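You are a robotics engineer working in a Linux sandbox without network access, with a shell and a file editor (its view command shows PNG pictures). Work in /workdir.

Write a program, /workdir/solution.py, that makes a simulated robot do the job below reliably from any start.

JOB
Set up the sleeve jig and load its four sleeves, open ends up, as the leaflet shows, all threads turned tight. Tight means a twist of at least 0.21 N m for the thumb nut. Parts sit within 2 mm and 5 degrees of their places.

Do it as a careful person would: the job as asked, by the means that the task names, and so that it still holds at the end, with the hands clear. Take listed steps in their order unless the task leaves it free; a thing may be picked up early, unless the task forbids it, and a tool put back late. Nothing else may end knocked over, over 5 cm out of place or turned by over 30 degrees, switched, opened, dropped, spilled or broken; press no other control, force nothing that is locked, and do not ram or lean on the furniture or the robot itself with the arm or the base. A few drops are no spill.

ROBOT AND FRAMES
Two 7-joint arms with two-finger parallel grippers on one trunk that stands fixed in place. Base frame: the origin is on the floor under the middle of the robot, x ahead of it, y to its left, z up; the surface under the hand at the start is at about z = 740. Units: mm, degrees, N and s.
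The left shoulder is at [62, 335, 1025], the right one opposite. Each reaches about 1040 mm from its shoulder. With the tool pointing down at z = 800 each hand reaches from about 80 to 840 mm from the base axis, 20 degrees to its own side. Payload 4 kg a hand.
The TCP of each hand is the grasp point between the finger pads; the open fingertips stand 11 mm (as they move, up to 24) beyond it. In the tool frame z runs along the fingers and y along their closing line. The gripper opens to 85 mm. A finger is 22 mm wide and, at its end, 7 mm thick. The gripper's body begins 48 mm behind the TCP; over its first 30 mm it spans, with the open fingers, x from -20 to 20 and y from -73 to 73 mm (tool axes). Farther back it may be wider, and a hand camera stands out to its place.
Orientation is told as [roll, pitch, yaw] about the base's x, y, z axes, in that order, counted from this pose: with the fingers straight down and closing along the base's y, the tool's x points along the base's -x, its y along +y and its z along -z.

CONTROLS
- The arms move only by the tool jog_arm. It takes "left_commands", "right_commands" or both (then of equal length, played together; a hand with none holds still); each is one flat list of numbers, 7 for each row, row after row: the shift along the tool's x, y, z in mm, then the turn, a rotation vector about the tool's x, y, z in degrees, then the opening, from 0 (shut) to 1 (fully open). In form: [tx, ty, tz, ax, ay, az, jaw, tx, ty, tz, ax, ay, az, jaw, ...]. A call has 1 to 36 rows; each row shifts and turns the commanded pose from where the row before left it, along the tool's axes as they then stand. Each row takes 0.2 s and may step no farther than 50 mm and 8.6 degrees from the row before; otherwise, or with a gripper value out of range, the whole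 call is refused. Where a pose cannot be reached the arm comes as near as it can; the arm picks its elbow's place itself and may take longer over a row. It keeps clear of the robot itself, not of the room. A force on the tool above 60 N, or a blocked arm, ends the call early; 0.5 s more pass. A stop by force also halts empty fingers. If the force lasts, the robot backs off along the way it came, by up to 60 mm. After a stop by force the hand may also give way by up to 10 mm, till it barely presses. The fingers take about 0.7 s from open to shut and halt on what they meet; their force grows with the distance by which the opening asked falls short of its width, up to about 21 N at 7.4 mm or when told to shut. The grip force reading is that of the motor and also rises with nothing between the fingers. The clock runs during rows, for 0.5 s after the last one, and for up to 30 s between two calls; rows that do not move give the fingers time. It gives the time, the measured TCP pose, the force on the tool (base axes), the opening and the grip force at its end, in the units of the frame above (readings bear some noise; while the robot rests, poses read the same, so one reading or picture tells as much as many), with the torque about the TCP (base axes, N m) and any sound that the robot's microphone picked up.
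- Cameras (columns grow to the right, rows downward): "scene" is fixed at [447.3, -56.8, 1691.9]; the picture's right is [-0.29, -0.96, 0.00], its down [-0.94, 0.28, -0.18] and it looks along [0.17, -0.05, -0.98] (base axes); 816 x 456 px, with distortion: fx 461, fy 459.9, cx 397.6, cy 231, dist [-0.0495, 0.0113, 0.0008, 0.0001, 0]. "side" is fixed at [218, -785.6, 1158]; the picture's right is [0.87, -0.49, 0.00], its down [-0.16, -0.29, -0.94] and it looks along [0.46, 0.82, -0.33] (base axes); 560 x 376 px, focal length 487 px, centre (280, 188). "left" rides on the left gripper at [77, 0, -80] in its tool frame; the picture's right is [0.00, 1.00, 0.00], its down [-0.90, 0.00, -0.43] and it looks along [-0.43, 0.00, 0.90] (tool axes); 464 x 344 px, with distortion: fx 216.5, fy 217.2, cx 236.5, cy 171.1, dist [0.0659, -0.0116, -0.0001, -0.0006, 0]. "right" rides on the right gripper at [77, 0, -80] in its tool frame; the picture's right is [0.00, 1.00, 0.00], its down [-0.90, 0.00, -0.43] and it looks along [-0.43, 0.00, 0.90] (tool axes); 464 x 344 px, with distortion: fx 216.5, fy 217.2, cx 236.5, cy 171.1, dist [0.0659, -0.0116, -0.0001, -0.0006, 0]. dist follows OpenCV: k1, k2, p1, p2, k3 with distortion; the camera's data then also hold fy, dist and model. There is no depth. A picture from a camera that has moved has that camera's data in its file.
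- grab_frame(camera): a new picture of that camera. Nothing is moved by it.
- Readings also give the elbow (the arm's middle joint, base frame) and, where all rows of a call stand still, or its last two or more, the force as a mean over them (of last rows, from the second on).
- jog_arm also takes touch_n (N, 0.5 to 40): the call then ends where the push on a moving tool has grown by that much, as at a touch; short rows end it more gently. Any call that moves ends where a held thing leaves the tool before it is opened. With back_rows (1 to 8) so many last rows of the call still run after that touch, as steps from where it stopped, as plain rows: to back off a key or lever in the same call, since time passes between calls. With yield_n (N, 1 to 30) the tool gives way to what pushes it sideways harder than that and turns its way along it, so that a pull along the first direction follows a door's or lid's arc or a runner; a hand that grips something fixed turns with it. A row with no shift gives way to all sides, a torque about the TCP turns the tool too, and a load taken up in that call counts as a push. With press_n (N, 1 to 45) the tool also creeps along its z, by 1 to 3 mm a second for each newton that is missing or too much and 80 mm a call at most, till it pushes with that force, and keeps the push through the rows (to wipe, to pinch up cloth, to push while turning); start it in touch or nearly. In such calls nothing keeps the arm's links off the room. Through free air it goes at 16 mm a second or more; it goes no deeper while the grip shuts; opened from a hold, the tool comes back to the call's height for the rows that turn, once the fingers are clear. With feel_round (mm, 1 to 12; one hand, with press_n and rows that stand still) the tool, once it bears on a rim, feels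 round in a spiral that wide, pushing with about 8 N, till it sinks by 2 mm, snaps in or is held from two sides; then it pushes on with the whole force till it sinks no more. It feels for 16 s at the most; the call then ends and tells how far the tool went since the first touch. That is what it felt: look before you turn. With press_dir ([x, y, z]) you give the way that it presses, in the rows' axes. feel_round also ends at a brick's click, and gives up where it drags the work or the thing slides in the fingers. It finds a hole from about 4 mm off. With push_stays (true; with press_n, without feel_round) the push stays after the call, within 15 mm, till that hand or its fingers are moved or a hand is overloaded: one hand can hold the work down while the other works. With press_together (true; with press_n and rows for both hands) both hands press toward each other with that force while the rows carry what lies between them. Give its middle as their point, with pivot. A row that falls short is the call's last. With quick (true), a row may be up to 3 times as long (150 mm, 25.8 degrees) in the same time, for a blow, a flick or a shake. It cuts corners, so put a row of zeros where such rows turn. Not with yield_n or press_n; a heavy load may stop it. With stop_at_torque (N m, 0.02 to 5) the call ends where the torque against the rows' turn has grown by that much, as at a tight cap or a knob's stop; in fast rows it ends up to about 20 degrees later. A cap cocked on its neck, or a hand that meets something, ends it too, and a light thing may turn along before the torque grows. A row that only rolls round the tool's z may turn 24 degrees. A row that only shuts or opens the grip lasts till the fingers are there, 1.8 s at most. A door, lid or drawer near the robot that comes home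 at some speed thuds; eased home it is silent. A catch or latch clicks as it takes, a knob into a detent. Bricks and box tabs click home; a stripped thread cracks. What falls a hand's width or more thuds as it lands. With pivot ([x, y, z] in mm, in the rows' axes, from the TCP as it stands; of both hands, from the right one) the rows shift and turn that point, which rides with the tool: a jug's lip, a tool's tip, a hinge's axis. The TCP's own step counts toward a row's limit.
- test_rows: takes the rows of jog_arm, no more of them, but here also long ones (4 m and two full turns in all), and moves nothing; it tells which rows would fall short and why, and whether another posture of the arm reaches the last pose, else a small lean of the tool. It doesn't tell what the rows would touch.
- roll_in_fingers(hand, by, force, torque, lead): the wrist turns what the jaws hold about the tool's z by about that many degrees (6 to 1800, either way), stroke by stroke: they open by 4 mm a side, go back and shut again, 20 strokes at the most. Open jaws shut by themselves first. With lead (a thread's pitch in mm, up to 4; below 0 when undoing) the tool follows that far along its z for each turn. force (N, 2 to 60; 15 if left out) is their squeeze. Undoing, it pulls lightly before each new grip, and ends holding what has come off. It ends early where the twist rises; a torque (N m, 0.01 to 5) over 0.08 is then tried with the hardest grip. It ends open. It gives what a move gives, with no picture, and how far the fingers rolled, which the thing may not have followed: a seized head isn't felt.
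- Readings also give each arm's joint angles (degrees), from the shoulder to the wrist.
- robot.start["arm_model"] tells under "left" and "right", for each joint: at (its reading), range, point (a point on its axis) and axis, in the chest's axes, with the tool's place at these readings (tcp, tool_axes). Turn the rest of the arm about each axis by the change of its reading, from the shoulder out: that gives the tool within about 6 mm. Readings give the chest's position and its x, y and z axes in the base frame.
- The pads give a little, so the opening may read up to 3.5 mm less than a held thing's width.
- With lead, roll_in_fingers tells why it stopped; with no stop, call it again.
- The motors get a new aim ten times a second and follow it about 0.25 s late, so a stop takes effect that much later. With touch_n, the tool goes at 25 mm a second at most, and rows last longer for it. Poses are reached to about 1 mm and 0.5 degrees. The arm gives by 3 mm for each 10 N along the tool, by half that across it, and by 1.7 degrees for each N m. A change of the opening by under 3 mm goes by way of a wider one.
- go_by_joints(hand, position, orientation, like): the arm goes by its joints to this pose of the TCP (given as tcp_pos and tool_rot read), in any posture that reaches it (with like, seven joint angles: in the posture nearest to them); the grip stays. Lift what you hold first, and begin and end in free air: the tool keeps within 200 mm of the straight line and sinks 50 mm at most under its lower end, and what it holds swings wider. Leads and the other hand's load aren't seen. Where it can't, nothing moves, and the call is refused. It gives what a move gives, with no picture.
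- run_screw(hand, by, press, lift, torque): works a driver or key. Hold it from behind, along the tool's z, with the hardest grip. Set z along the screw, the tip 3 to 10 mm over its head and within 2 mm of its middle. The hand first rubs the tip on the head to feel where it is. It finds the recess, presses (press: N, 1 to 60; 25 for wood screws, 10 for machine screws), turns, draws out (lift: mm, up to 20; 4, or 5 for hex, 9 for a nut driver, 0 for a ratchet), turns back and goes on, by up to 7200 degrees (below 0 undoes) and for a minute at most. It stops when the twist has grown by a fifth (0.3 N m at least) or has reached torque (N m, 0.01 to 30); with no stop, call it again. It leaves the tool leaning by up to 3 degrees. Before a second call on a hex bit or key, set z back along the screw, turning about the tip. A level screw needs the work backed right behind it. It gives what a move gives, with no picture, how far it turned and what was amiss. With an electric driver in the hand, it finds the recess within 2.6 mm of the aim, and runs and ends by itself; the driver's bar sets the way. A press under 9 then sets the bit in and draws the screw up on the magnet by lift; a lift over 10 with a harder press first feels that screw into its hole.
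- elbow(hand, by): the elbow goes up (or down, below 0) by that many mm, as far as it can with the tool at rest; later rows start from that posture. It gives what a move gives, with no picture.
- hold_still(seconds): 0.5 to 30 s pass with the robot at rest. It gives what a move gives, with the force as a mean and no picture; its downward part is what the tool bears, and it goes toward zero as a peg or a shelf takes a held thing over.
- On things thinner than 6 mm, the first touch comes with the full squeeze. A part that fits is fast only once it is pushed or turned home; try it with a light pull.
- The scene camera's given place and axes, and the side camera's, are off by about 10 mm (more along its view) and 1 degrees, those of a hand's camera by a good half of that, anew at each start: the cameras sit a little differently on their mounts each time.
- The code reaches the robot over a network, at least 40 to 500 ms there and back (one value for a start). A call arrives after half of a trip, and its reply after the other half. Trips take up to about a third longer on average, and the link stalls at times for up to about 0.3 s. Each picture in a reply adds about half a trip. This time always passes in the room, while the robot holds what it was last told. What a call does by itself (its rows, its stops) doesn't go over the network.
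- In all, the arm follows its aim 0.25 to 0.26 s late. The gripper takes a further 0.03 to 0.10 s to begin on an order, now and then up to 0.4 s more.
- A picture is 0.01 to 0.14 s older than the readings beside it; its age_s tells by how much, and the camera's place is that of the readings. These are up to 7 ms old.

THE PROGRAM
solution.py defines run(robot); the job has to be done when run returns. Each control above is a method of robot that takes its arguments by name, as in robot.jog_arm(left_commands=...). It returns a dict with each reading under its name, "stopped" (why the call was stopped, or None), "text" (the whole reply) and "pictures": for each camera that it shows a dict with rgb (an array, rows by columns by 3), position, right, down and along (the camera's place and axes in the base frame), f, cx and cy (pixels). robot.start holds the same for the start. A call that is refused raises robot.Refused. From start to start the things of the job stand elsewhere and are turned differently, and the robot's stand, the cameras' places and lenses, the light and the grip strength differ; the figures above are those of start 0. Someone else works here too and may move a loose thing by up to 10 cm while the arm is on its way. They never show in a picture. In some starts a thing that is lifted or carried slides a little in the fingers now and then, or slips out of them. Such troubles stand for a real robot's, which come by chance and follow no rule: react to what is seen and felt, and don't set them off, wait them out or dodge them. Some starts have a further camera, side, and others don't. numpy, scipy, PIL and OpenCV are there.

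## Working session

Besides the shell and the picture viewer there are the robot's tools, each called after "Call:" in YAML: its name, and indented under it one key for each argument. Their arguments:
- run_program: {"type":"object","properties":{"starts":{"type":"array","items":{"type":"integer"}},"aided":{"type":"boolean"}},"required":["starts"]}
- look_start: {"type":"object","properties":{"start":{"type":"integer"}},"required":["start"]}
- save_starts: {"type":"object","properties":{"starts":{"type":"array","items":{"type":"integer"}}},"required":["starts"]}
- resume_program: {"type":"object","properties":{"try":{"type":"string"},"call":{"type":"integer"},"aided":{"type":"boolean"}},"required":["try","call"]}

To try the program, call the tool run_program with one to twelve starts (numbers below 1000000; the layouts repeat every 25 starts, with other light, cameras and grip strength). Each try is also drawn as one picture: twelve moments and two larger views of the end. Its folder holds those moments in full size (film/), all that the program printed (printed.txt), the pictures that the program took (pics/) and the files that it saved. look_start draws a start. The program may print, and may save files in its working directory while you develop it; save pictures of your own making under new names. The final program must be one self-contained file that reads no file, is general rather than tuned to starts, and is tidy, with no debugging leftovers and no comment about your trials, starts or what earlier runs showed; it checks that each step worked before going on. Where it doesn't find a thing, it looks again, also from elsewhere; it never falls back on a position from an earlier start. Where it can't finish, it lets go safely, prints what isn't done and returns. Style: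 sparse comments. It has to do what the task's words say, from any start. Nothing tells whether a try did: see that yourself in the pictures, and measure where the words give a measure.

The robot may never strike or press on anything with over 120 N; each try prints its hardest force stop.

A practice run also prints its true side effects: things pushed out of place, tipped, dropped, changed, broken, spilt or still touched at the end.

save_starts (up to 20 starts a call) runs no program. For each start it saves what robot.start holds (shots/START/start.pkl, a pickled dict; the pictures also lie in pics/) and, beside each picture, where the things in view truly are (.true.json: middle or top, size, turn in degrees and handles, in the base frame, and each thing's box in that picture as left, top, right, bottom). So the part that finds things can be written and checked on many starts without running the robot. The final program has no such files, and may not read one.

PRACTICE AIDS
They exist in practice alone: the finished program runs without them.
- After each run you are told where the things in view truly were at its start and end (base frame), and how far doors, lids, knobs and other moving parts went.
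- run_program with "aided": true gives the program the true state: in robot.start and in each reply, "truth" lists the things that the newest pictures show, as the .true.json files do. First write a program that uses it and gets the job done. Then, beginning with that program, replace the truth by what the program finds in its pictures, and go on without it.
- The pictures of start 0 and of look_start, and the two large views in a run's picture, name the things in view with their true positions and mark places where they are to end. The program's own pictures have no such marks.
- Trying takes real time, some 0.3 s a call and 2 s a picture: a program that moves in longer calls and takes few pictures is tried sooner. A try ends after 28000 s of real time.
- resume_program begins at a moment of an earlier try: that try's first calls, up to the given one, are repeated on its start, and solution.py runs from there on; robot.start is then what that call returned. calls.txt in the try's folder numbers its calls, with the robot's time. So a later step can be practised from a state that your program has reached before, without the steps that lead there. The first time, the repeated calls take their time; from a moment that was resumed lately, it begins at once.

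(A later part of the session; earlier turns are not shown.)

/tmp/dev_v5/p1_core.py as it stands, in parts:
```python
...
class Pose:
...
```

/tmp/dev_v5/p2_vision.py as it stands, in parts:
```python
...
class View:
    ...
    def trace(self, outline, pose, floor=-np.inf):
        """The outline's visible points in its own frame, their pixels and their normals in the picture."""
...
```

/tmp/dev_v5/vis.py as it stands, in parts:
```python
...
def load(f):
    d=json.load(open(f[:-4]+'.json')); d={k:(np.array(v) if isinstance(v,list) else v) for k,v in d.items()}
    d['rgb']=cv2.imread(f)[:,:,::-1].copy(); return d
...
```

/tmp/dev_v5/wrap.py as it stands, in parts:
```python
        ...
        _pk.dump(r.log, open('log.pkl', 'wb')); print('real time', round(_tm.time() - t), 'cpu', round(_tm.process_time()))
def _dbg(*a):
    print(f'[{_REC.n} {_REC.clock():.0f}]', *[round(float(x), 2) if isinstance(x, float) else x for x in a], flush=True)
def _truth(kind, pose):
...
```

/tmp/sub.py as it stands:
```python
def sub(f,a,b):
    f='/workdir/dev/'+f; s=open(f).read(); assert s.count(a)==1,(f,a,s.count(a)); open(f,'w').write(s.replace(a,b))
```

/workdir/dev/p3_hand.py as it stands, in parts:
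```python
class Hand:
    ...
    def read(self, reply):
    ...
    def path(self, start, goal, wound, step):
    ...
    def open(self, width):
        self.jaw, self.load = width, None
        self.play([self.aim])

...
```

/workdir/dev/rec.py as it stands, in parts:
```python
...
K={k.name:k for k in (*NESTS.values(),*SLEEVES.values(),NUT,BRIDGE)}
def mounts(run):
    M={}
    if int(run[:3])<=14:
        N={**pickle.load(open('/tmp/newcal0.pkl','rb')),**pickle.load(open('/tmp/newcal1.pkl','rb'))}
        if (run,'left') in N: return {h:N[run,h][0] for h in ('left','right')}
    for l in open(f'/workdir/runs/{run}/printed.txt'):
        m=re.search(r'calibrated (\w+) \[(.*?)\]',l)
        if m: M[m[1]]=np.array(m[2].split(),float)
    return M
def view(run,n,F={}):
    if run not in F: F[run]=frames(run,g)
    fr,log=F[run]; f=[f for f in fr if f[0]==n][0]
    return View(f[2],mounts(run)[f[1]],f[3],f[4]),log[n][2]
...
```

View /tmp/m.png

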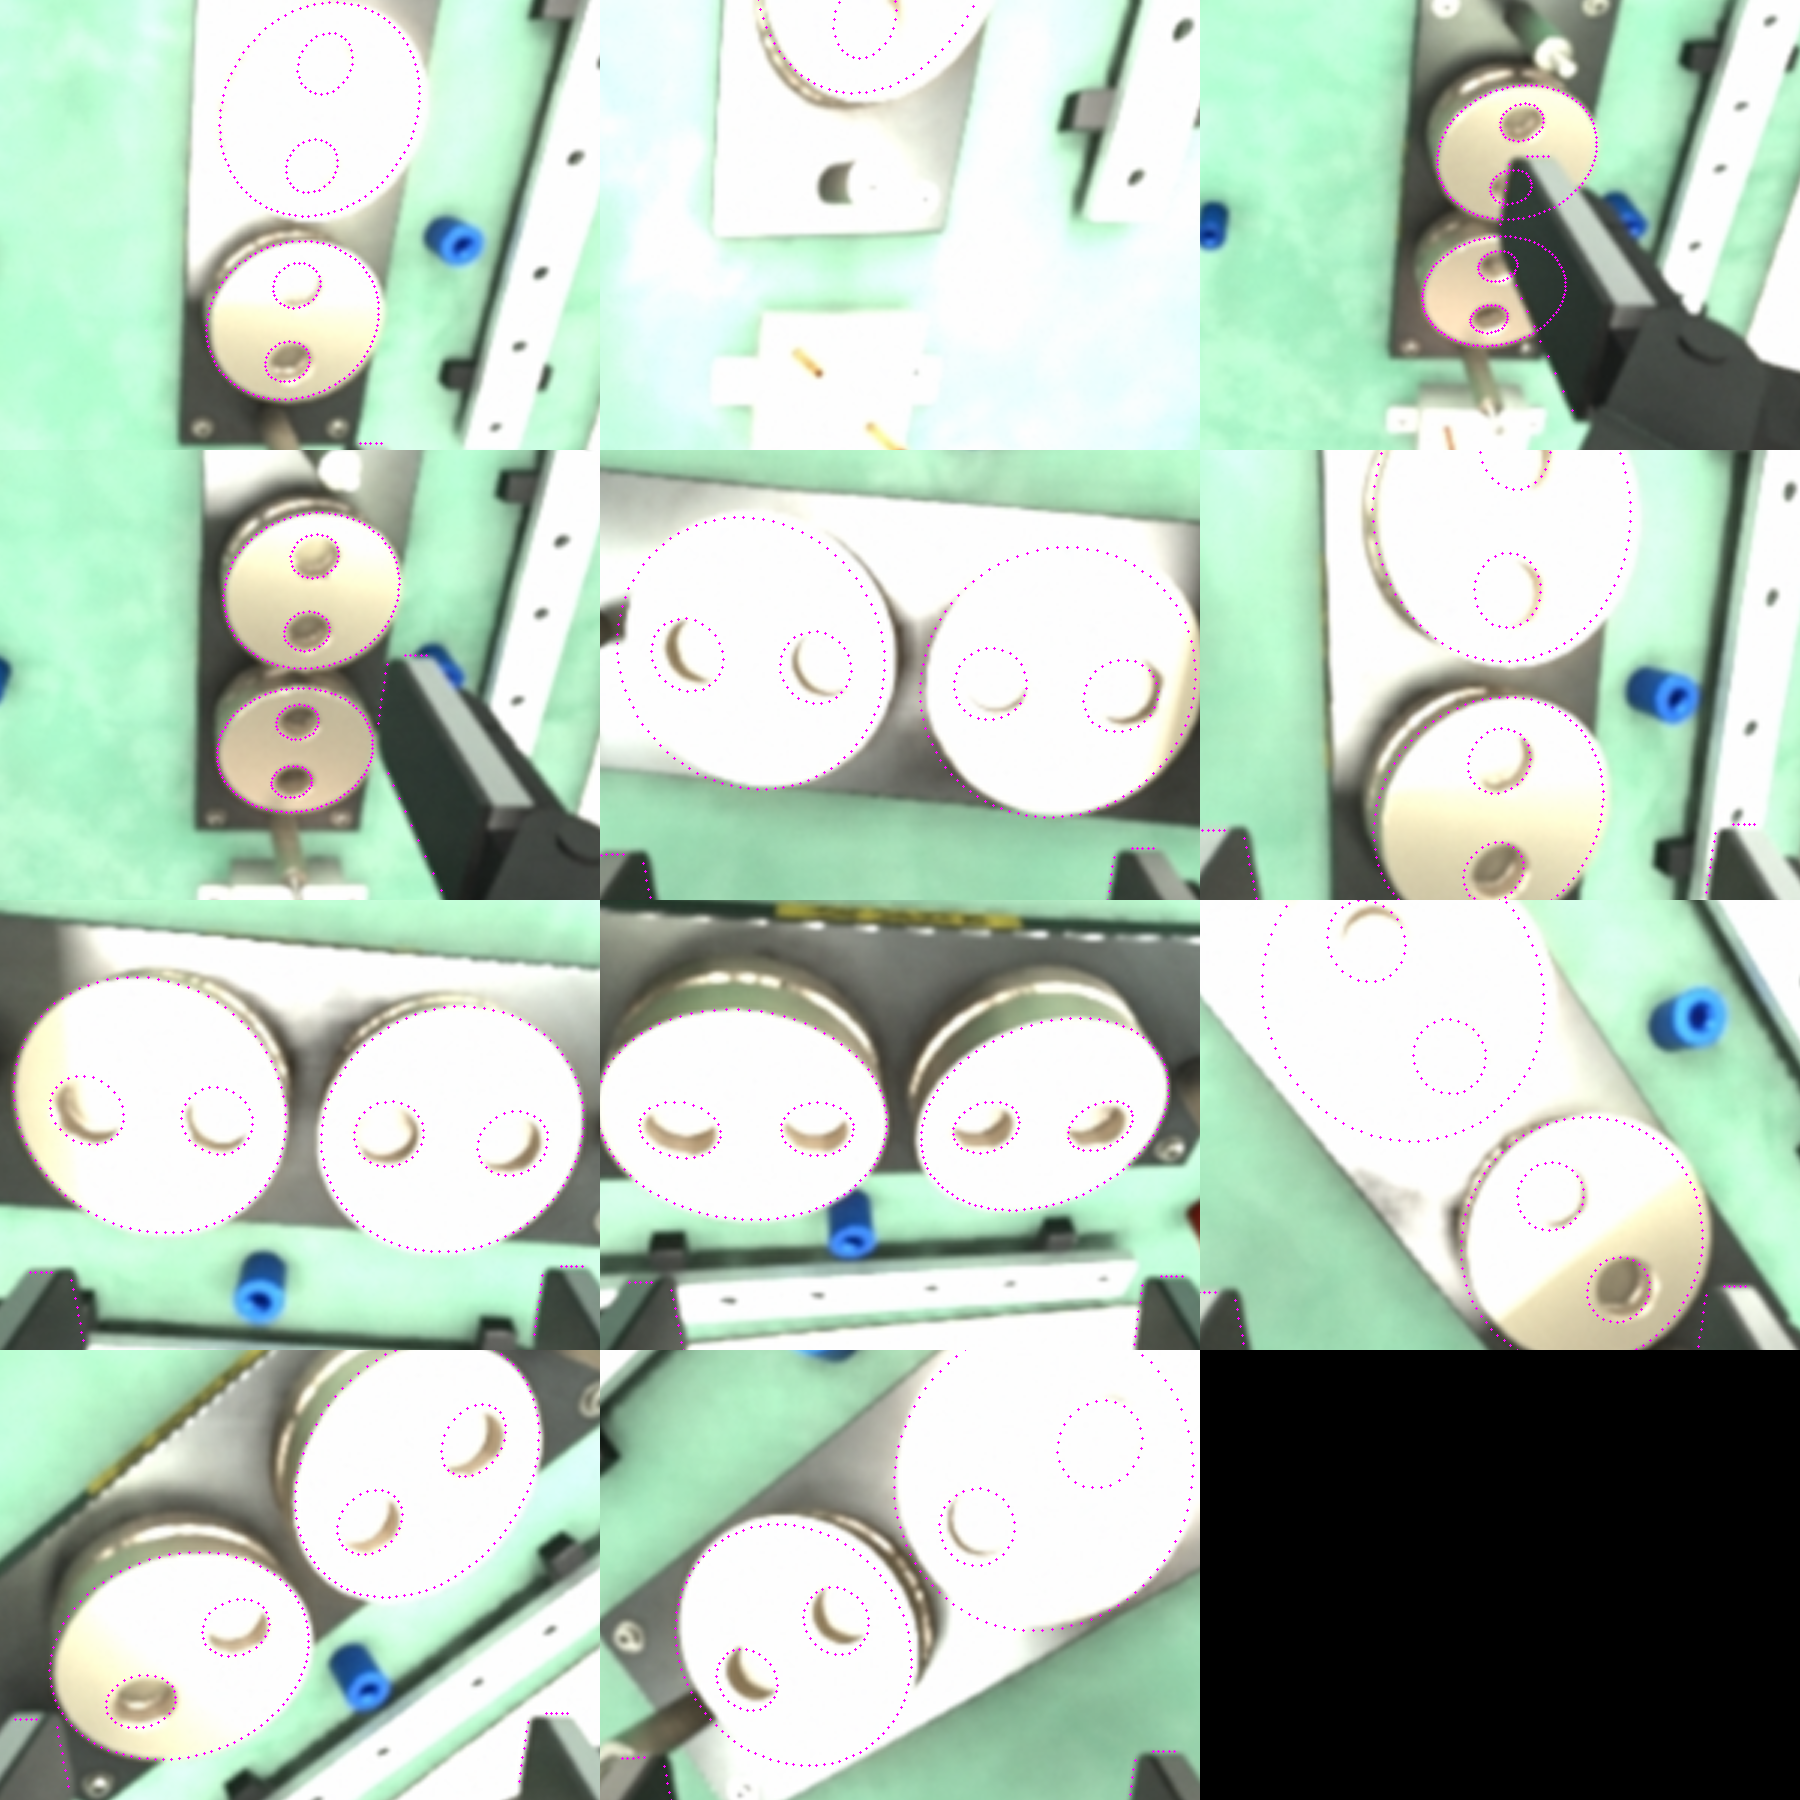

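```bash
cd /workdir && python3 - <<'E'
exec(open('/tmp/sub.py').read())
sub('wrap.py','''def _dbg(*a):
    print(f'[{_REC.n} {_REC.clock():.0f}]', *[round(float(x), 2) if isinstance(x, float) else x for x in a], flush=True)''','''_print = print
def print(*a, **k):
    _print(*a, **k)
    if 'file' not in k:
        with open('dbg.txt', 'a') as f: _print(*a, file=f)
def _dbg(*a):
    with open('dbg.txt', 'a') as f: _print(f'[{_REC.n} {_REC.clock():.0f}]', *[round(float(x), 2) if isinstance(x, float) else x for x in a], file=f)''')
s=open('/workdir/dev/rec.py').read()
s=s.replace("open(f'/workdir/runs/{run}/printed.txt')","open(logfile(run))").replace("def mounts(run):","import os\ndef logfile(run): return f'/workdir/runs/{run}/'+('dbg.txt' if os.path.exists(f'/workdir/runs/{run}/dbg.txt') else 'printed.txt')\ndef mounts(run):")
open('/workdir/dev/rec.py','w').write(s)
E
sed -i "s#f'/workdir/runs/{run}/printed.txt'#logfile(run)#" /tmp/t7[26].py
cat > /tmp/t77.py <<'E'
exec(open('/workdir/dev/rec.py').read())
import glob
for run in sorted(glob.glob('runs/01[3456]*')):
    run=run[5:]; log=pickle.load(open(f'/workdir/runs/{run}/log.pkl','rb')); row=[]
    for h in ('right','left'):
        S=[];M=[];G=[]
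        for f in sorted(glob.glob(f'runs/{run}/pics/*_{h}.png'))[1:5]:
            im=cv2.imread(f)[:,:,::-1].astype(np.float32); S.append((im.min(-1)>250).mean())
            r=np.log((im[...,0]+4)/(im[...,1]+4)); mat=(r<-.17)&(r>-.8)&(im[...,1]>50)&(im[...,2]<im[...,1]); M.append(np.median(im[...,1][mat]))
        row.append(f'{h[0]} sat {np.mean(S):.3f} mat {np.mean(M):.0f}')
    print(run[4:],*row,re.findall(r'calibrated .* (\S+)\n',open(logfile(run)).read()),end=' || ' if int(run[-1])%2 else '\n')
print()
for n in (19,21):
    v,_=view('016_start56',n); im=[f for f in view.__defaults__[0]['016_start56'][0] if f[0]==n][0][2]['rgb']
    jig=Pose([655,-70,785.]); pts,px,nm=v.trace(jig_outline,jig)
    for i in (0,30,45,60,100,135,150):
        if i<len(px): xy=px[i]+nm[i]*np.arange(-5,8)[:,None]; print(n,i,map_coordinates(im[...,0].astype(float),[xy[:,1],xy[:,0]],order=1).round())
E
python3 /tmp/t77.py
```

```text
start31 r sat 0.000 mat 129 l sat 0.011 mat 138 ['0.62', '0.64', '0.82'] || start43 r sat 0.001 mat 134 l sat 0.001 mat 113 ['0.61', '0.63', '0.76'] || start44 r sat 0.005 mat 126 l sat 0.004 mat 129 ['0.8', '0.89']
start49 r sat 0.000 mat 112 l sat 0.055 mat 161 ['0.84', '0.78'] || start27 r sat 0.000 mat 100 l sat 0.002 mat 99 ['0.59', '0.61', '0.86'] || start28 r sat 0.015 mat 134 l sat 0.000 mat 120 ['0.76', '0.76']
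start32 r sat 0.003 mat 134 l sat 0.000 mat 128 ['0.62', '0.65', '0.87']
start34 r sat 0.009 mat 120 l sat 0.010 mat 120 ['0.69', '0.86']
start36 r sat 0.000 mat 119 l sat 0.000 mat 121 ['0.73', '0.87']
start37 r sat 0.000 mat 106 l sat 0.000 mat 99 ['0.64', '0.68'] || start38 r sat 0.004 mat 118 l sat 0.001 mat 114 ['0.69', '0.77']
start40 r sat 0.000 mat 136 l sat 0.002 mat 123 ['0.77', '0.82']
start42 r sat 0.009 mat 137 l sat 0.007 mat 126 ['0.81', '0.82']
start45 r sat 0.006 mat 129 l sat 0.000 mat 117 ['0.62', '0.65', '0.68'] || start46 r sat 0.000 mat 102 l sat 0.006 mat 122 ['0.77', '0.84']
start48 r sat 0.020 mat 147 l sat 0.056 mat 156 ['0.65', '0.86']
start27 r sat 0.000 mat 100 l sat 0.002 mat 99 ['0.6', '0.62', '0.82'] || start36 r sat 0.000 mat 119 l sat 0.000 mat 121 ['0.72', '0.86']
start38 r sat 0.004 mat 118 l sat 0.005 mat 119 ['0.68', '0.79']
start40 r sat 0.000 mat 136 l sat 0.002 mat 123 ['0.78', '0.8']
start45 r sat 0.006 mat 129 l sat 0.000 mat 117 ['0.61', '0.63', '0.7'] || start48 r sat 0.037 mat 155 l sat 0.055 mat 156 ['0.64', '0.86']
start50 r sat 0.000 mat 108 l sat 0.004 mat 119 ['0.81', '0.85']
start51 r sat 0.008 mat 119 l sat 0.024 mat 138 ['0.79', '0.82'] || start52 r sat 0.027 mat 140 l sat 0.012 mat 130 ['0.75', '0.86']
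start53 r sat 0.003 mat 114 l sat 0.002 mat 118 ['0.85', '0.87'] || start54 r sat 0.013 mat 120 l sat 0.000 mat 118 ['0.72', '0.85']
start55 r sat 0.008 mat 119 l sat 0.001 mat 105 ['0.62', '0.59', '0.58'] || start56 r sat 0.099 mat 251 l sat 0.000 mat 129 ['0.5', '0.5', '0.79']
start57 r sat 0.007 mat 114 l sat 0.013 mat 128 ['0.85', '0.82'] || start59 r sat 0.005 mat 119 l sat 0.000 mat 107 ['0.81', '0.82'] || start60 r sat 0.000 mat 106 l sat 0.000 mat 110 ['0.84', '0.85']
start61 r sat 0.013 mat 115 l sat 0.020 mat 132 ['0.86', '0.7'] || start62 r sat 0.037 mat 148 l sat 0.005 mat 141 ['0.7', '0.84']

19 0 [177. 177. 175. 184. 217. 244. 252. 255. 255. 254. 255. 255. 255.]
19 30 [177. 177. 201. 195. 187. 249. 255. 255. 254. 255. 254. 255. 254.]
19 45 [ 80.  83.  83.  79.  88. 143. 217. 250. 255. 254. 253. 253. 253.]
19 60 [ 60.  63.  60.  57.  58. 103. 170. 200. 203. 203. 202. 202. 203.]
19 100 [153. 156. 158. 194. 243. 255. 255. 254. 254. 254. 254. 255. 254.]
19 135 [255. 255. 255. 255. 255. 254. 255. 255. 255. 255. 254. 254. 254.]
19 150 [254. 255. 255. 255. 255. 255. 254. 254. 255. 255. 255. 254. 255.]
21 0 [181. 189. 196. 201. 211. 227. 247. 253. 255. 254. 255. 254. 255.]
21 30 [161. 175. 195. 248. 255. 255. 255. 255. 255. 254. 254. 254. 253.]
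21 45 [133. 136. 137. 142. 191. 248. 255. 255. 255. 255. 255. 255. 255.]
21 60 [ 82.  57.  52.  51.  49.  58. 100. 175. 223. 234. 233. 234. 236.]
21 100 [210. 214. 218. 231. 247. 253. 254. 254. 255. 255. 255. 254. 254.]
21 135 [183. 184. 183. 182. 192. 242. 255. 255. 255. 255. 254. 255. 255.]
21 150 [117. 119. 122. 124. 129. 180. 255. 255. 255. 255. 255. 255. 255.]
```

Call:
save_starts:
  starts: [1000,1001,1002,1003,1004,1005,1006,1007,1008,1009,1010,1011,1012,1013,1014,1015,1016,1017,1018,1019]

```text
shots/1000: start.pkl, pics/000_scene.true.json, pics/000_right.true.json, pics/000_left.true.json, pics/000_side.true.json
shots/1001: start.pkl, pics/000_scene.true.json, pics/000_right.true.json, pics/000_left.true.json, pics/000_side.true.json
shots/1002: start.pkl, pics/000_scene.true.json, pics/000_right.true.json, pics/000_left.true.json, pics/000_side.true.json
shots/1003: start.pkl, pics/000_scene.true.json, pics/000_right.true.json, pics/000_left.true.json, pics/000_side.true.json
shots/1004: start.pkl, pics/000_scene.true.json, pics/000_right.true.json, pics/000_left.true.json, pics/000_side.true.json
shots/1005: start.pkl, pics/000_scene.true.json, pics/000_right.true.json, pics/000_left.true.json, pics/000_side.true.json
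shots/1006: start.pkl, pics/000_scene.true.json, pics/000_right.true.json, pics/000_left.true.json, pics/000_side.true.json
shots/1007: start.pkl, pics/000_scene.true.json, pics/000_right.true.json, pics/000_left.true.json, pics/000_side.true.json
shots/1008: start.pkl, pics/000_scene.true.json, pics/000_right.true.json, pics/000_left.true.json, pics/000_side.true.json
shots/1009: start.pkl, pics/000_scene.true.json, pics/000_right.true.json, pics/000_left.true.json, pics/000_side.true.json
shots/1010: start.pkl, pics/000_scene.true.json, pics/000_right.true.json, pics/000_left.true.json, pics/000_side.true.json
shots/1011: start.pkl, pics/000_scene.true.json, pics/000_right.true.json, pics/000_left.true.json, pics/000_side.true.json
shots/1012: start.pkl, pics/000_scene.true.json, pics/000_right.true.json, pics/000_left.true.json, pics/000_side.true.json
shots/1013: start.pkl, pics/000_scene.true.json, pics/000_right.true.json, pics/000_left.true.json, pics/000_side.true.json
shots/1014: start.pkl, pics/000_scene.true.json, pics/000_right.true.json, pics/000_left.true.json, pics/000_side.true.json
shots/1015: start.pkl, pics/000_scene.true.json, pics/000_right.true.json, pics/000_left.true.json, pics/000_side.true.json
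shots/1016: start.pkl, pics/000_scene.true.json, pics/000_right.true.json, pics/000_left.true.json, pics/000_side.true.json
shots/1017: start.pkl, pics/000_scene.true.json, pics/000_right.true.json, pics/000_left.true.json, pics/000_side.true.json
shots/1018: start.pkl, pics/000_scene.true.json, pics/000_right.true.json, pics/000_left.true.json, pics/000_side.true.json
shots/1019: start.pkl, pics/000_scene.true.json, pics/000_right.true.json, pics/000_left.true.json, pics/000_side.true.json
```

Call:
save_starts:
  starts: [1020,1021,1022,1023,1024,1025,1026,1027,1028,1029,1030,1031,1032,1033,1034,1035,1036,1037,1038,1039]

```text
shots/1020: start.pkl, pics/000_scene.true.json, pics/000_right.true.json, pics/000_left.true.json, pics/000_side.true.json
shots/1021: start.pkl, pics/000_scene.true.json, pics/000_right.true.json, pics/000_left.true.json, pics/000_side.true.json
shots/1022: start.pkl, pics/000_scene.true.json, pics/000_right.true.json, pics/000_left.true.json, pics/000_side.true.json
shots/1023: start.pkl, pics/000_scene.true.json, pics/000_right.true.json, pics/000_left.true.json, pics/000_side.true.json
shots/1024: start.pkl, pics/000_scene.true.json, pics/000_right.true.json, pics/000_left.true.json, pics/000_side.true.json
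shots/1025: start.pkl, pics/000_scene.true.json, pics/000_right.true.json, pics/000_left.true.json, pics/000_side.true.json
shots/1026: start.pkl, pics/000_scene.true.json, pics/000_right.true.json, pics/000_left.true.json, pics/000_side.true.json
shots/1027: start.pkl, pics/000_scene.true.json, pics/000_right.true.json, pics/000_left.true.json, pics/000_side.true.json
shots/1028: start.pkl, pics/000_scene.true.json, pics/000_right.true.json, pics/000_left.true.json, pics/000_side.true.json
shots/1029: start.pkl, pics/000_scene.true.json, pics/000_right.true.json, pics/000_left.true.json, pics/000_side.true.json
shots/1030: start.pkl, pics/000_scene.true.json, pics/000_right.true.json, pics/000_left.true.json, pics/000_side.true.json
shots/1031: start.pkl, pics/000_scene.true.json, pics/000_right.true.json, pics/000_left.true.json, pics/000_side.true.json
shots/1032: start.pkl, pics/000_scene.true.json, pics/000_right.true.json, pics/000_left.true.json, pics/000_side.true.json
shots/1033: start.pkl, pics/000_scene.true.json, pics/000_right.true.json, pics/000_left.true.json, pics/000_side.true.json
shots/1034: start.pkl, pics/000_scene.true.json, pics/000_right.true.json, pics/000_left.true.json, pics/000_side.true.json
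shots/1035: start.pkl, pics/000_scene.true.json, pics/000_right.true.json, pics/000_left.true.json, pics/000_side.true.json
shots/1036: start.pkl, pics/000_scene.true.json, pics/000_right.true.json, pics/000_left.true.json, pics/000_side.true.json
shots/1037: start.pkl, pics/000_scene.true.json, pics/000_right.true.json, pics/000_left.true.json, pics/000_side.true.json
shots/1038: start.pkl, pics/000_scene.true.json, pics/000_right.true.json, pics/000_left.true.json, pics/000_side.true.json
shots/1039: start.pkl, pics/000_scene.true.json, pics/000_right.true.json, pics/000_left.true.json, pics/000_side.true.json
```

Call:
save_starts:
  starts: [1040,1041,1042,1043,1044,1045,1046,1047,1048,1049,1050,1051,1052,1053,1054,1055,1056,1057,1058,1059]

```text
shots/1040: start.pkl, pics/000_scene.true.json, pics/000_right.true.json, pics/000_left.true.json, pics/000_side.true.json
shots/1041: start.pkl, pics/000_scene.true.json, pics/000_right.true.json, pics/000_left.true.json, pics/000_side.true.json
shots/1042: start.pkl, pics/000_scene.true.json, pics/000_right.true.json, pics/000_left.true.json, pics/000_side.true.json
shots/1043: start.pkl, pics/000_scene.true.json, pics/000_right.true.json, pics/000_left.true.json, pics/000_side.true.json
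shots/1044: start.pkl, pics/000_scene.true.json, pics/000_right.true.json, pics/000_left.true.json, pics/000_side.true.json
shots/1045: start.pkl, pics/000_scene.true.json, pics/000_right.true.json, pics/000_left.true.json, pics/000_side.true.json
shots/1046: start.pkl, pics/000_scene.true.json, pics/000_right.true.json, pics/000_left.true.json, pics/000_side.true.json
shots/1047: start.pkl, pics/000_scene.true.json, pics/000_right.true.json, pics/000_left.true.json, pics/000_side.true.json
shots/1048: start.pkl, pics/000_scene.true.json, pics/000_right.true.json, pics/000_left.true.json, pics/000_side.true.json
shots/1049: start.pkl, pics/000_scene.true.json, pics/000_right.true.json, pics/000_left.true.json, pics/000_side.true.json
shots/1050: start.pkl, pics/000_scene.true.json, pics/000_right.true.json, pics/000_left.true.json, pics/000_side.true.json
shots/1051: start.pkl, pics/000_scene.true.json, pics/000_right.true.json, pics/000_left.true.json, pics/000_side.true.json
shots/1052: start.pkl, pics/000_scene.true.json, pics/000_right.true.json, pics/000_left.true.json, pics/000_side.true.json
shots/1053: start.pkl, pics/000_scene.true.json, pics/000_right.true.json, pics/000_left.true.json, pics/000_side.true.json
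shots/1054: start.pkl, pics/000_scene.true.json, pics/000_right.true.json, pics/000_left.true.json, pics/000_side.true.json
shots/1055: start.pkl, pics/000_scene.true.json, pics/000_right.true.json, pics/000_left.true.json, pics/000_side.true.json
shots/1056: start.pkl, pics/000_scene.true.json, pics/000_right.true.json, pics/000_left.true.json, pics/000_side.true.json
shots/1057: start.pkl, pics/000_scene.true.json, pics/000_right.true.json, pics/000_left.true.json, pics/000_side.true.json
shots/1058: start.pkl, pics/000_scene.true.json, pics/000_right.true.json, pics/000_left.true.json, pics/000_side.true.json
shots/1059: start.pkl, pics/000_scene.true.json, pics/000_right.true.json, pics/000_left.true.json, pics/000_side.true.json
```

```bash
cd /workdir && cat > /tmp/t78.py <<'E'
import glob,cv2,numpy as np,pickle
R=[]
for d in glob.glob('shots/*'):
    for h in ('right','left'):
        f=f'{d}/pics/000_{h}.png'; im=cv2.imread(f)
        if im is None: continue
        im=im[:,:,::-1].astype(np.float32); r=np.log((im[...,0]+4)/(im[...,1]+4)); mat=(r<-.17)&(r>-.8)&(im[...,1]>30)&(im[...,2]<im[...,1])
        R.append((np.median(im[...,1][mat]) if mat.sum()>300 else -1,d[6:],h,round((im.min(-1)>250).mean(),3),mat.mean().round(2),f))
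R.sort(); print(len(R),np.percentile([r[0] for r in R],[0,5,25,50,75,90,95,100]))
for r in R[:4]+R[-10:]: print(*r[:5])
ims=[cv2.imread(r[5]) for r in R[:2]+R[-6:]]+[cv2.imread(f'runs/016_start56/pics/000_{h}.png') for h in ('right','left')]+[cv2.imread(f) for f in sorted(glob.glob('runs/016_start56/pics/*right.png'))[20:50:15]]
cv2.imwrite('/tmp/m.png',np.vstack([np.hstack(ims[i:i+4]) for i in (0,4,8)]))
for f in sorted(glob.glob('runs/016_start56/pics/*right.png'))[::4]:
    im=cv2.imread(f)[:,:,::-1].astype(np.float32); r=np.log((im[...,0]+4)/(im[...,1]+4)); mat=(r<-.17)&(r>-.8)&(im[...,1]>30)&(im[...,2]<im[...,1]); print(np.median(im[...,1][mat]),end=' ')
E
python3 /tmp/t78.py
```

```text
170 [ 81.   108.   121.   131.   142.   153.1  161.55 196.  ]
81.0 1053 right 0.0 0.65
94.0 1001 left 0.0 0.45
96.0 22 left 0.0 0.54
99.0 17 right 0.0 0.64
161.0 1032 right 0.009 0.6
162.0 1041 left 0.0 0.46
163.0 1023 right 0.02 0.6
163.0 1052 right 0.014 0.59
165.0 1051 left 0.008 0.47
167.0 1010 left 0.02 0.44
168.0 1005 right 0.036 0.67
180.0 1019 right 0.033 0.7
185.0 1032 left 0.031 0.43
196.0 1041 right 0.045 0.68
254.0 246.0 245.0 252.0 249.0 254.0 243.0 248.0 254.0 247.0 238.0 232.0 221.0 
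```

View /tmp/m.png

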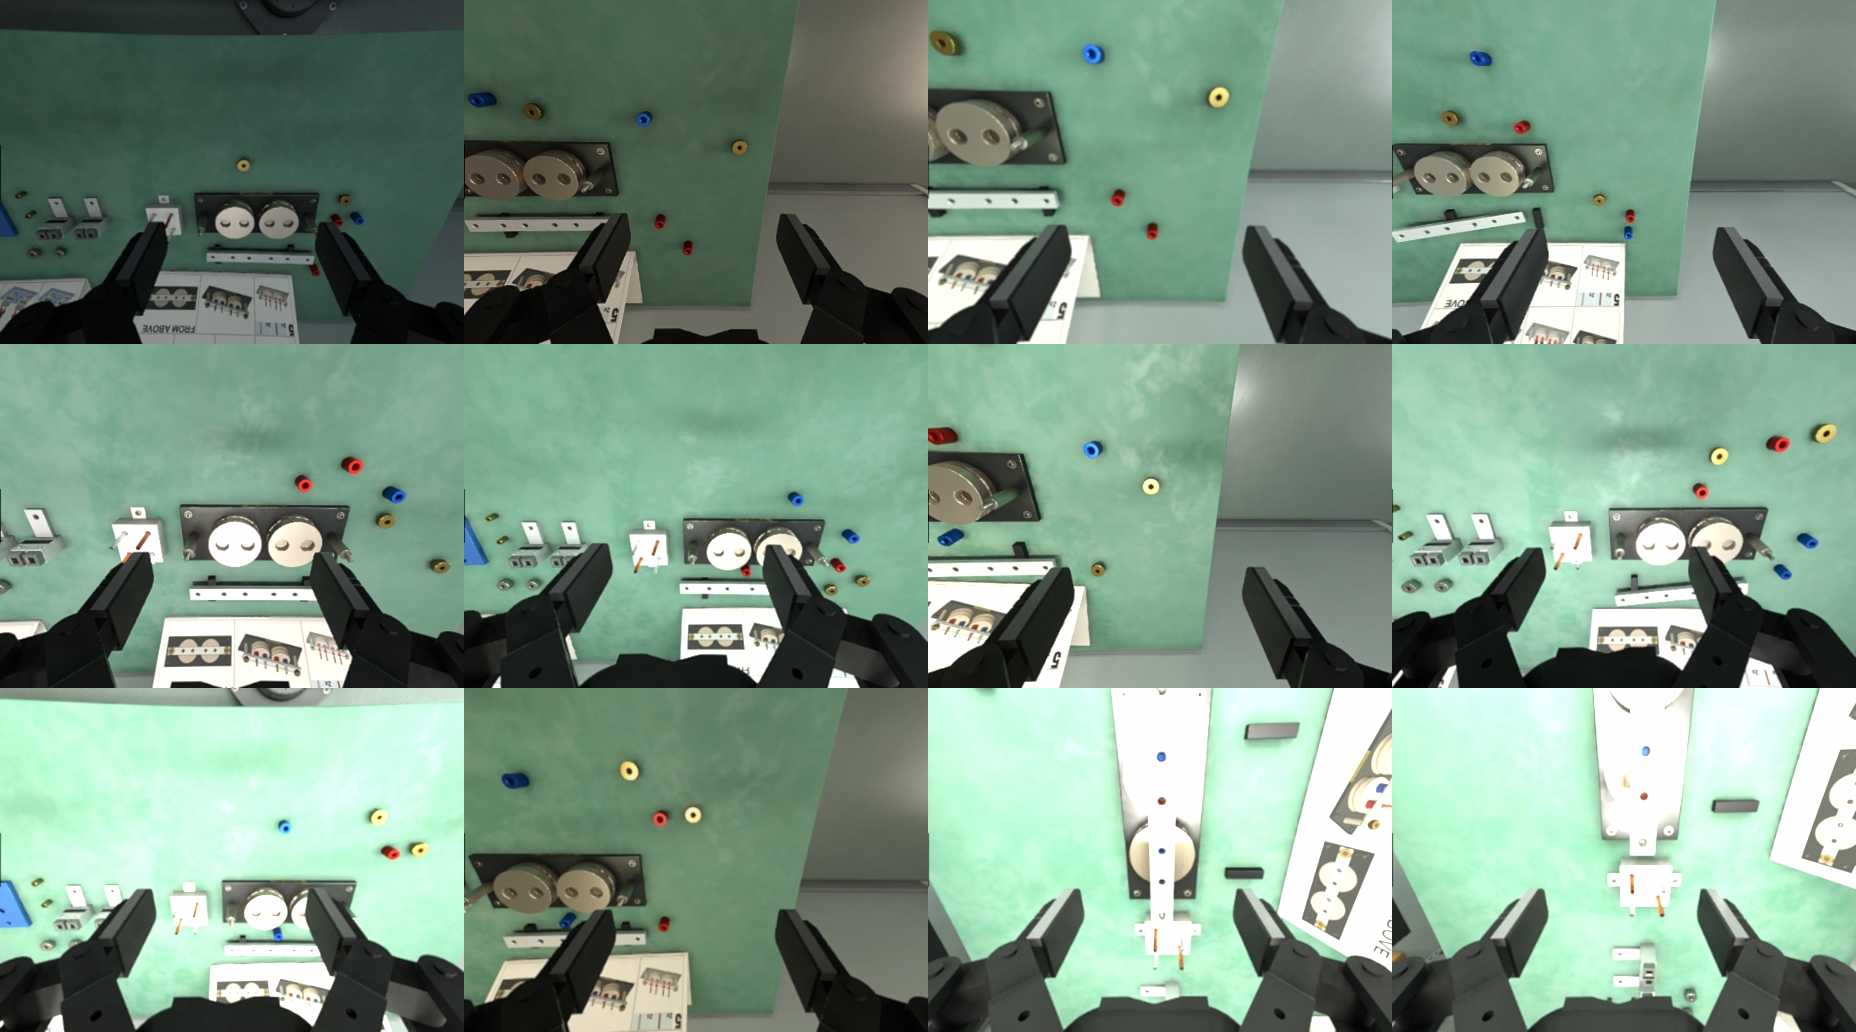

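```bash
cd /workdir && sed -n 1,42p runs/016_start56/printed.txt | cut -c1-170 | grep -v -e kept -e cost -e gap; sed -n 125,136p runs/016_start51/calls.log | cut -c1-170
```

```text
[17 39] calibrated right [ 2.7  9.3 -6.8  0.6  0.6  0.6] [653.5 -68.4 784.8] -0.63 0.5
[23 63] calibrated right [ 2.7  9.3 -6.8  0.6  0.6  0.5] [653.5 -68.4 784.8] -0.6 0.5
[34 103] calibrated left [ 1.2 -1.4 -0.5  0.8  0.4 -0. ] [654.7 -70.2 784.7] 0.02 0.79
[34 103] leaflet score 0.75699276
[34 103] holder [  14.2 -226.6  -18.9] 0.44 leaflet [203.8  24.2 -42. ]
[34 103] hole aluminium sleeve 0.35 0.0
[34 103] hole copper sleeve 0.53 0.62
[34 103] hole copper sleeve 0.39 0.64
[34 103] hole aluminium sleeve 0.23 0.0
[34 103] noticed thumb nut [453.2  85.6 747.8] 0.78
[34 103] noticed thumb nut [518.5 180.8 747.8] 0.75
[34 103] noticed blue nest [743.6 -83.9 752.8] 0.64
[34 103] noticed blue nest [470.5 -90.6 752.8] 0.59
[34 103] noticed red nest [757.3 115.6 752.8] 0.53
[34 103] noticed red nest [523.4 125.9 752.8] 0.47
[34 103] bridge [790.  -69.2 758. ] [-0.4 -3.3 -0.3] 0.38 truth-est [-0.  -0.8  1. ] tilt 0 yaw -90.0
[34 103] ----- blue nest 74 mm left of the middle
[34 103] grip plan left [470.5 -90.6 777.2] -15.0 [-0.  0.  0.] (22.0, 40) slant 0.0
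[36 136] examined blue nest [468.6 -92.7 752.7] [-0.  0.  1.] 0.72 0.97 truth-est [0.4 0.7 0.3] tilt 0 yaw -169.0
[44 149] held blue nest [-0.1 -0.1 -0.1] [-0.1 -0.5 -0. ] truth-est [ 0.2 -0.2  0.4] tilt 0 yaw -154.0 jig [0.4 0.2 0. ] -0.04 0.68
[50 158] seated? blue nest 74 mm left of the middle [-0.  -0.1  1.2] 0.64 0.94 open 2.31 truth-est [ 0.3  0.3 -0.9] tilt 0 yaw -154.0
[50 158] ----- red nest 30 mm left of the middle
[50 158] grip plan left [520.9 125.9 778.8] -0.0 [ -0. -10.   0.] (22.0, 40) slant 10.0
[52 163] examined red nest [524.1 126.  752.7] [-0.  0.  1.] 0.72 0.62 truth-est [-0.1  0.   0.3] tilt 0 yaw -148.0
[62 178] held red nest [-0.1 -0.1 -0.1] [-0.   0.2  0. ] truth-est [-0.5 -0.4  0.2] tilt 0 yaw -163.0 jig [ 0.4  0.1 -0. ] -0.0 0.67
[68 188] seated? red nest 30 mm left of the middle [0.  0.2 0.6] 0.66 1.0 open 1.94 truth-est [ 0.3  1.  -0.3] tilt 0 yaw -163.0
[68 188] ----- blue nest 30 mm right of the middle
[68 188] grip plan left [738.7 -83.9 779.6] 0.0 [  0. -20.   0.] (22.0, 40) slant 20.0
[70 192] examined blue nest [744.  -83.9 752.7] [-0. -0.  1.] 0.72 1.0 truth-est [-1.   0.9  0.3] tilt 0 yaw 142.0
[79 205] held blue nest [-0.1 -0.2 -0. ] [-0.1  0.7  0. ] truth-est [-0.2  1.   0.7] tilt 0 yaw 128.0 jig [ 0.4 -0.5  0. ] -0.02 0.66
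[85 214] seated? blue nest 30 mm right of the middle [ 0.  -0.   0.3] 0.59 1.0 open 1.94 truth-est [0.3 0.2 0. ] tilt 0 yaw 128.0
[85 214] ----- red nest 74 mm right of the middle
125 r grab_frame 
126 273.8 r jog_  [554.9 -218.1 974.9] [-0.1 0.0 160.2] F [-0.5 -0.3 0.3] Tz -0.04 o 85.1 j7 -39.6 
127 r grab_frame 
128 307.7 r jog_  [651.9 -228.2 830.9] [16.6 -0.2 90.2] F [-0.4 0.6 0.5] Tz 0.02 o 50.1 j7 -97.7 
129 r grab_frame 
130 310.5 r jog_  [648.9 -227.1 798.3] [18.2 0.5 90.2] F [-0.3 -0.1 0.6] Tz 0.02 o 50.1 j7 -97.9 
131 313.1 r jog_ {'touch_n': 5} [635.5 -228.1 771.6] [18.6 0.3 90.3] F [-0.5 0.3 0.1] Tz -0.02 o 50.1 j7 -97.5 
132 314.4 r jog_  [647.9 -228.4 780.8] [16.5 0.1 90.2] F [17.6 0.7 5.8] Tz 0.0 o 0.0 j7 -97.5 
133 316.1 r jog_  [647.8 -228.4 780.9] [16.4 0.1 90.2] F [-0.3 0.1 0.6] Tz -0.01 o 7.9 j7 -97.5 
134 318.2 r jog_  [643.9 -227.6 821.9] [18.5 0.2 90.2] F [0.0 0.3 -0.2] Tz -0.02 o 7.9 j7 -97.7 
135 324.9 r jog_  [615.1 -228.1 974.8] [-0.1 -0.2 -90.2] F [-0.2 -0.2 0.7] Tz 0.01 o 85.1 j7 62.4 
136 r grab_frame 
```

```bash
cd /workdir; ls; ls dev; wc -l dev/*.py; cat dev/build.sh; cat /tmp/sub.py
```

```text
__pycache__
dev
pics
runs
shots
solution.py
start0
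base.py
build.sh
collect.py
exp1.py
inject.py
mont.py
off.py
p1_core.py
p2_vision.py
p3_hand.py
p4_world.py
p4b_find.py
p4c_round.py
p5_job.py
rec.py
vis.py
wrap.py
    46 dev/base.py
    32 dev/collect.py
    45 dev/exp1.py
    40 dev/inject.py
    11 dev/mont.py
    43 dev/off.py
   132 dev/p1_core.py
   397 dev/p2_vision.py
   209 dev/p3_hand.py
   219 dev/p4_world.py
   113 dev/p4b_find.py
   108 dev/p4c_round.py
   629 dev/p5_job.py
    41 dev/rec.py
    45 dev/vis.py
    48 dev/wrap.py
  2158 total
#!/bin/sh
cd /workdir; cat dev/p1_core.py dev/p2_vision.py dev/p3_hand.py dev/p4_world.py dev/p4b_find.py dev/p4c_round.py dev/p5_job.py dev/wrap.py $@ > solution.py; python3 -m py_compile solution.py; python3 -m pyflakes solution.py 2>/dev/null
def sub(f,a,b):
    f='/workdir/dev/'+f; s=open(f).read(); assert s.count(a)==1,(f,a,s.count(a)); open(f,'w').write(s.replace(a,b))
```

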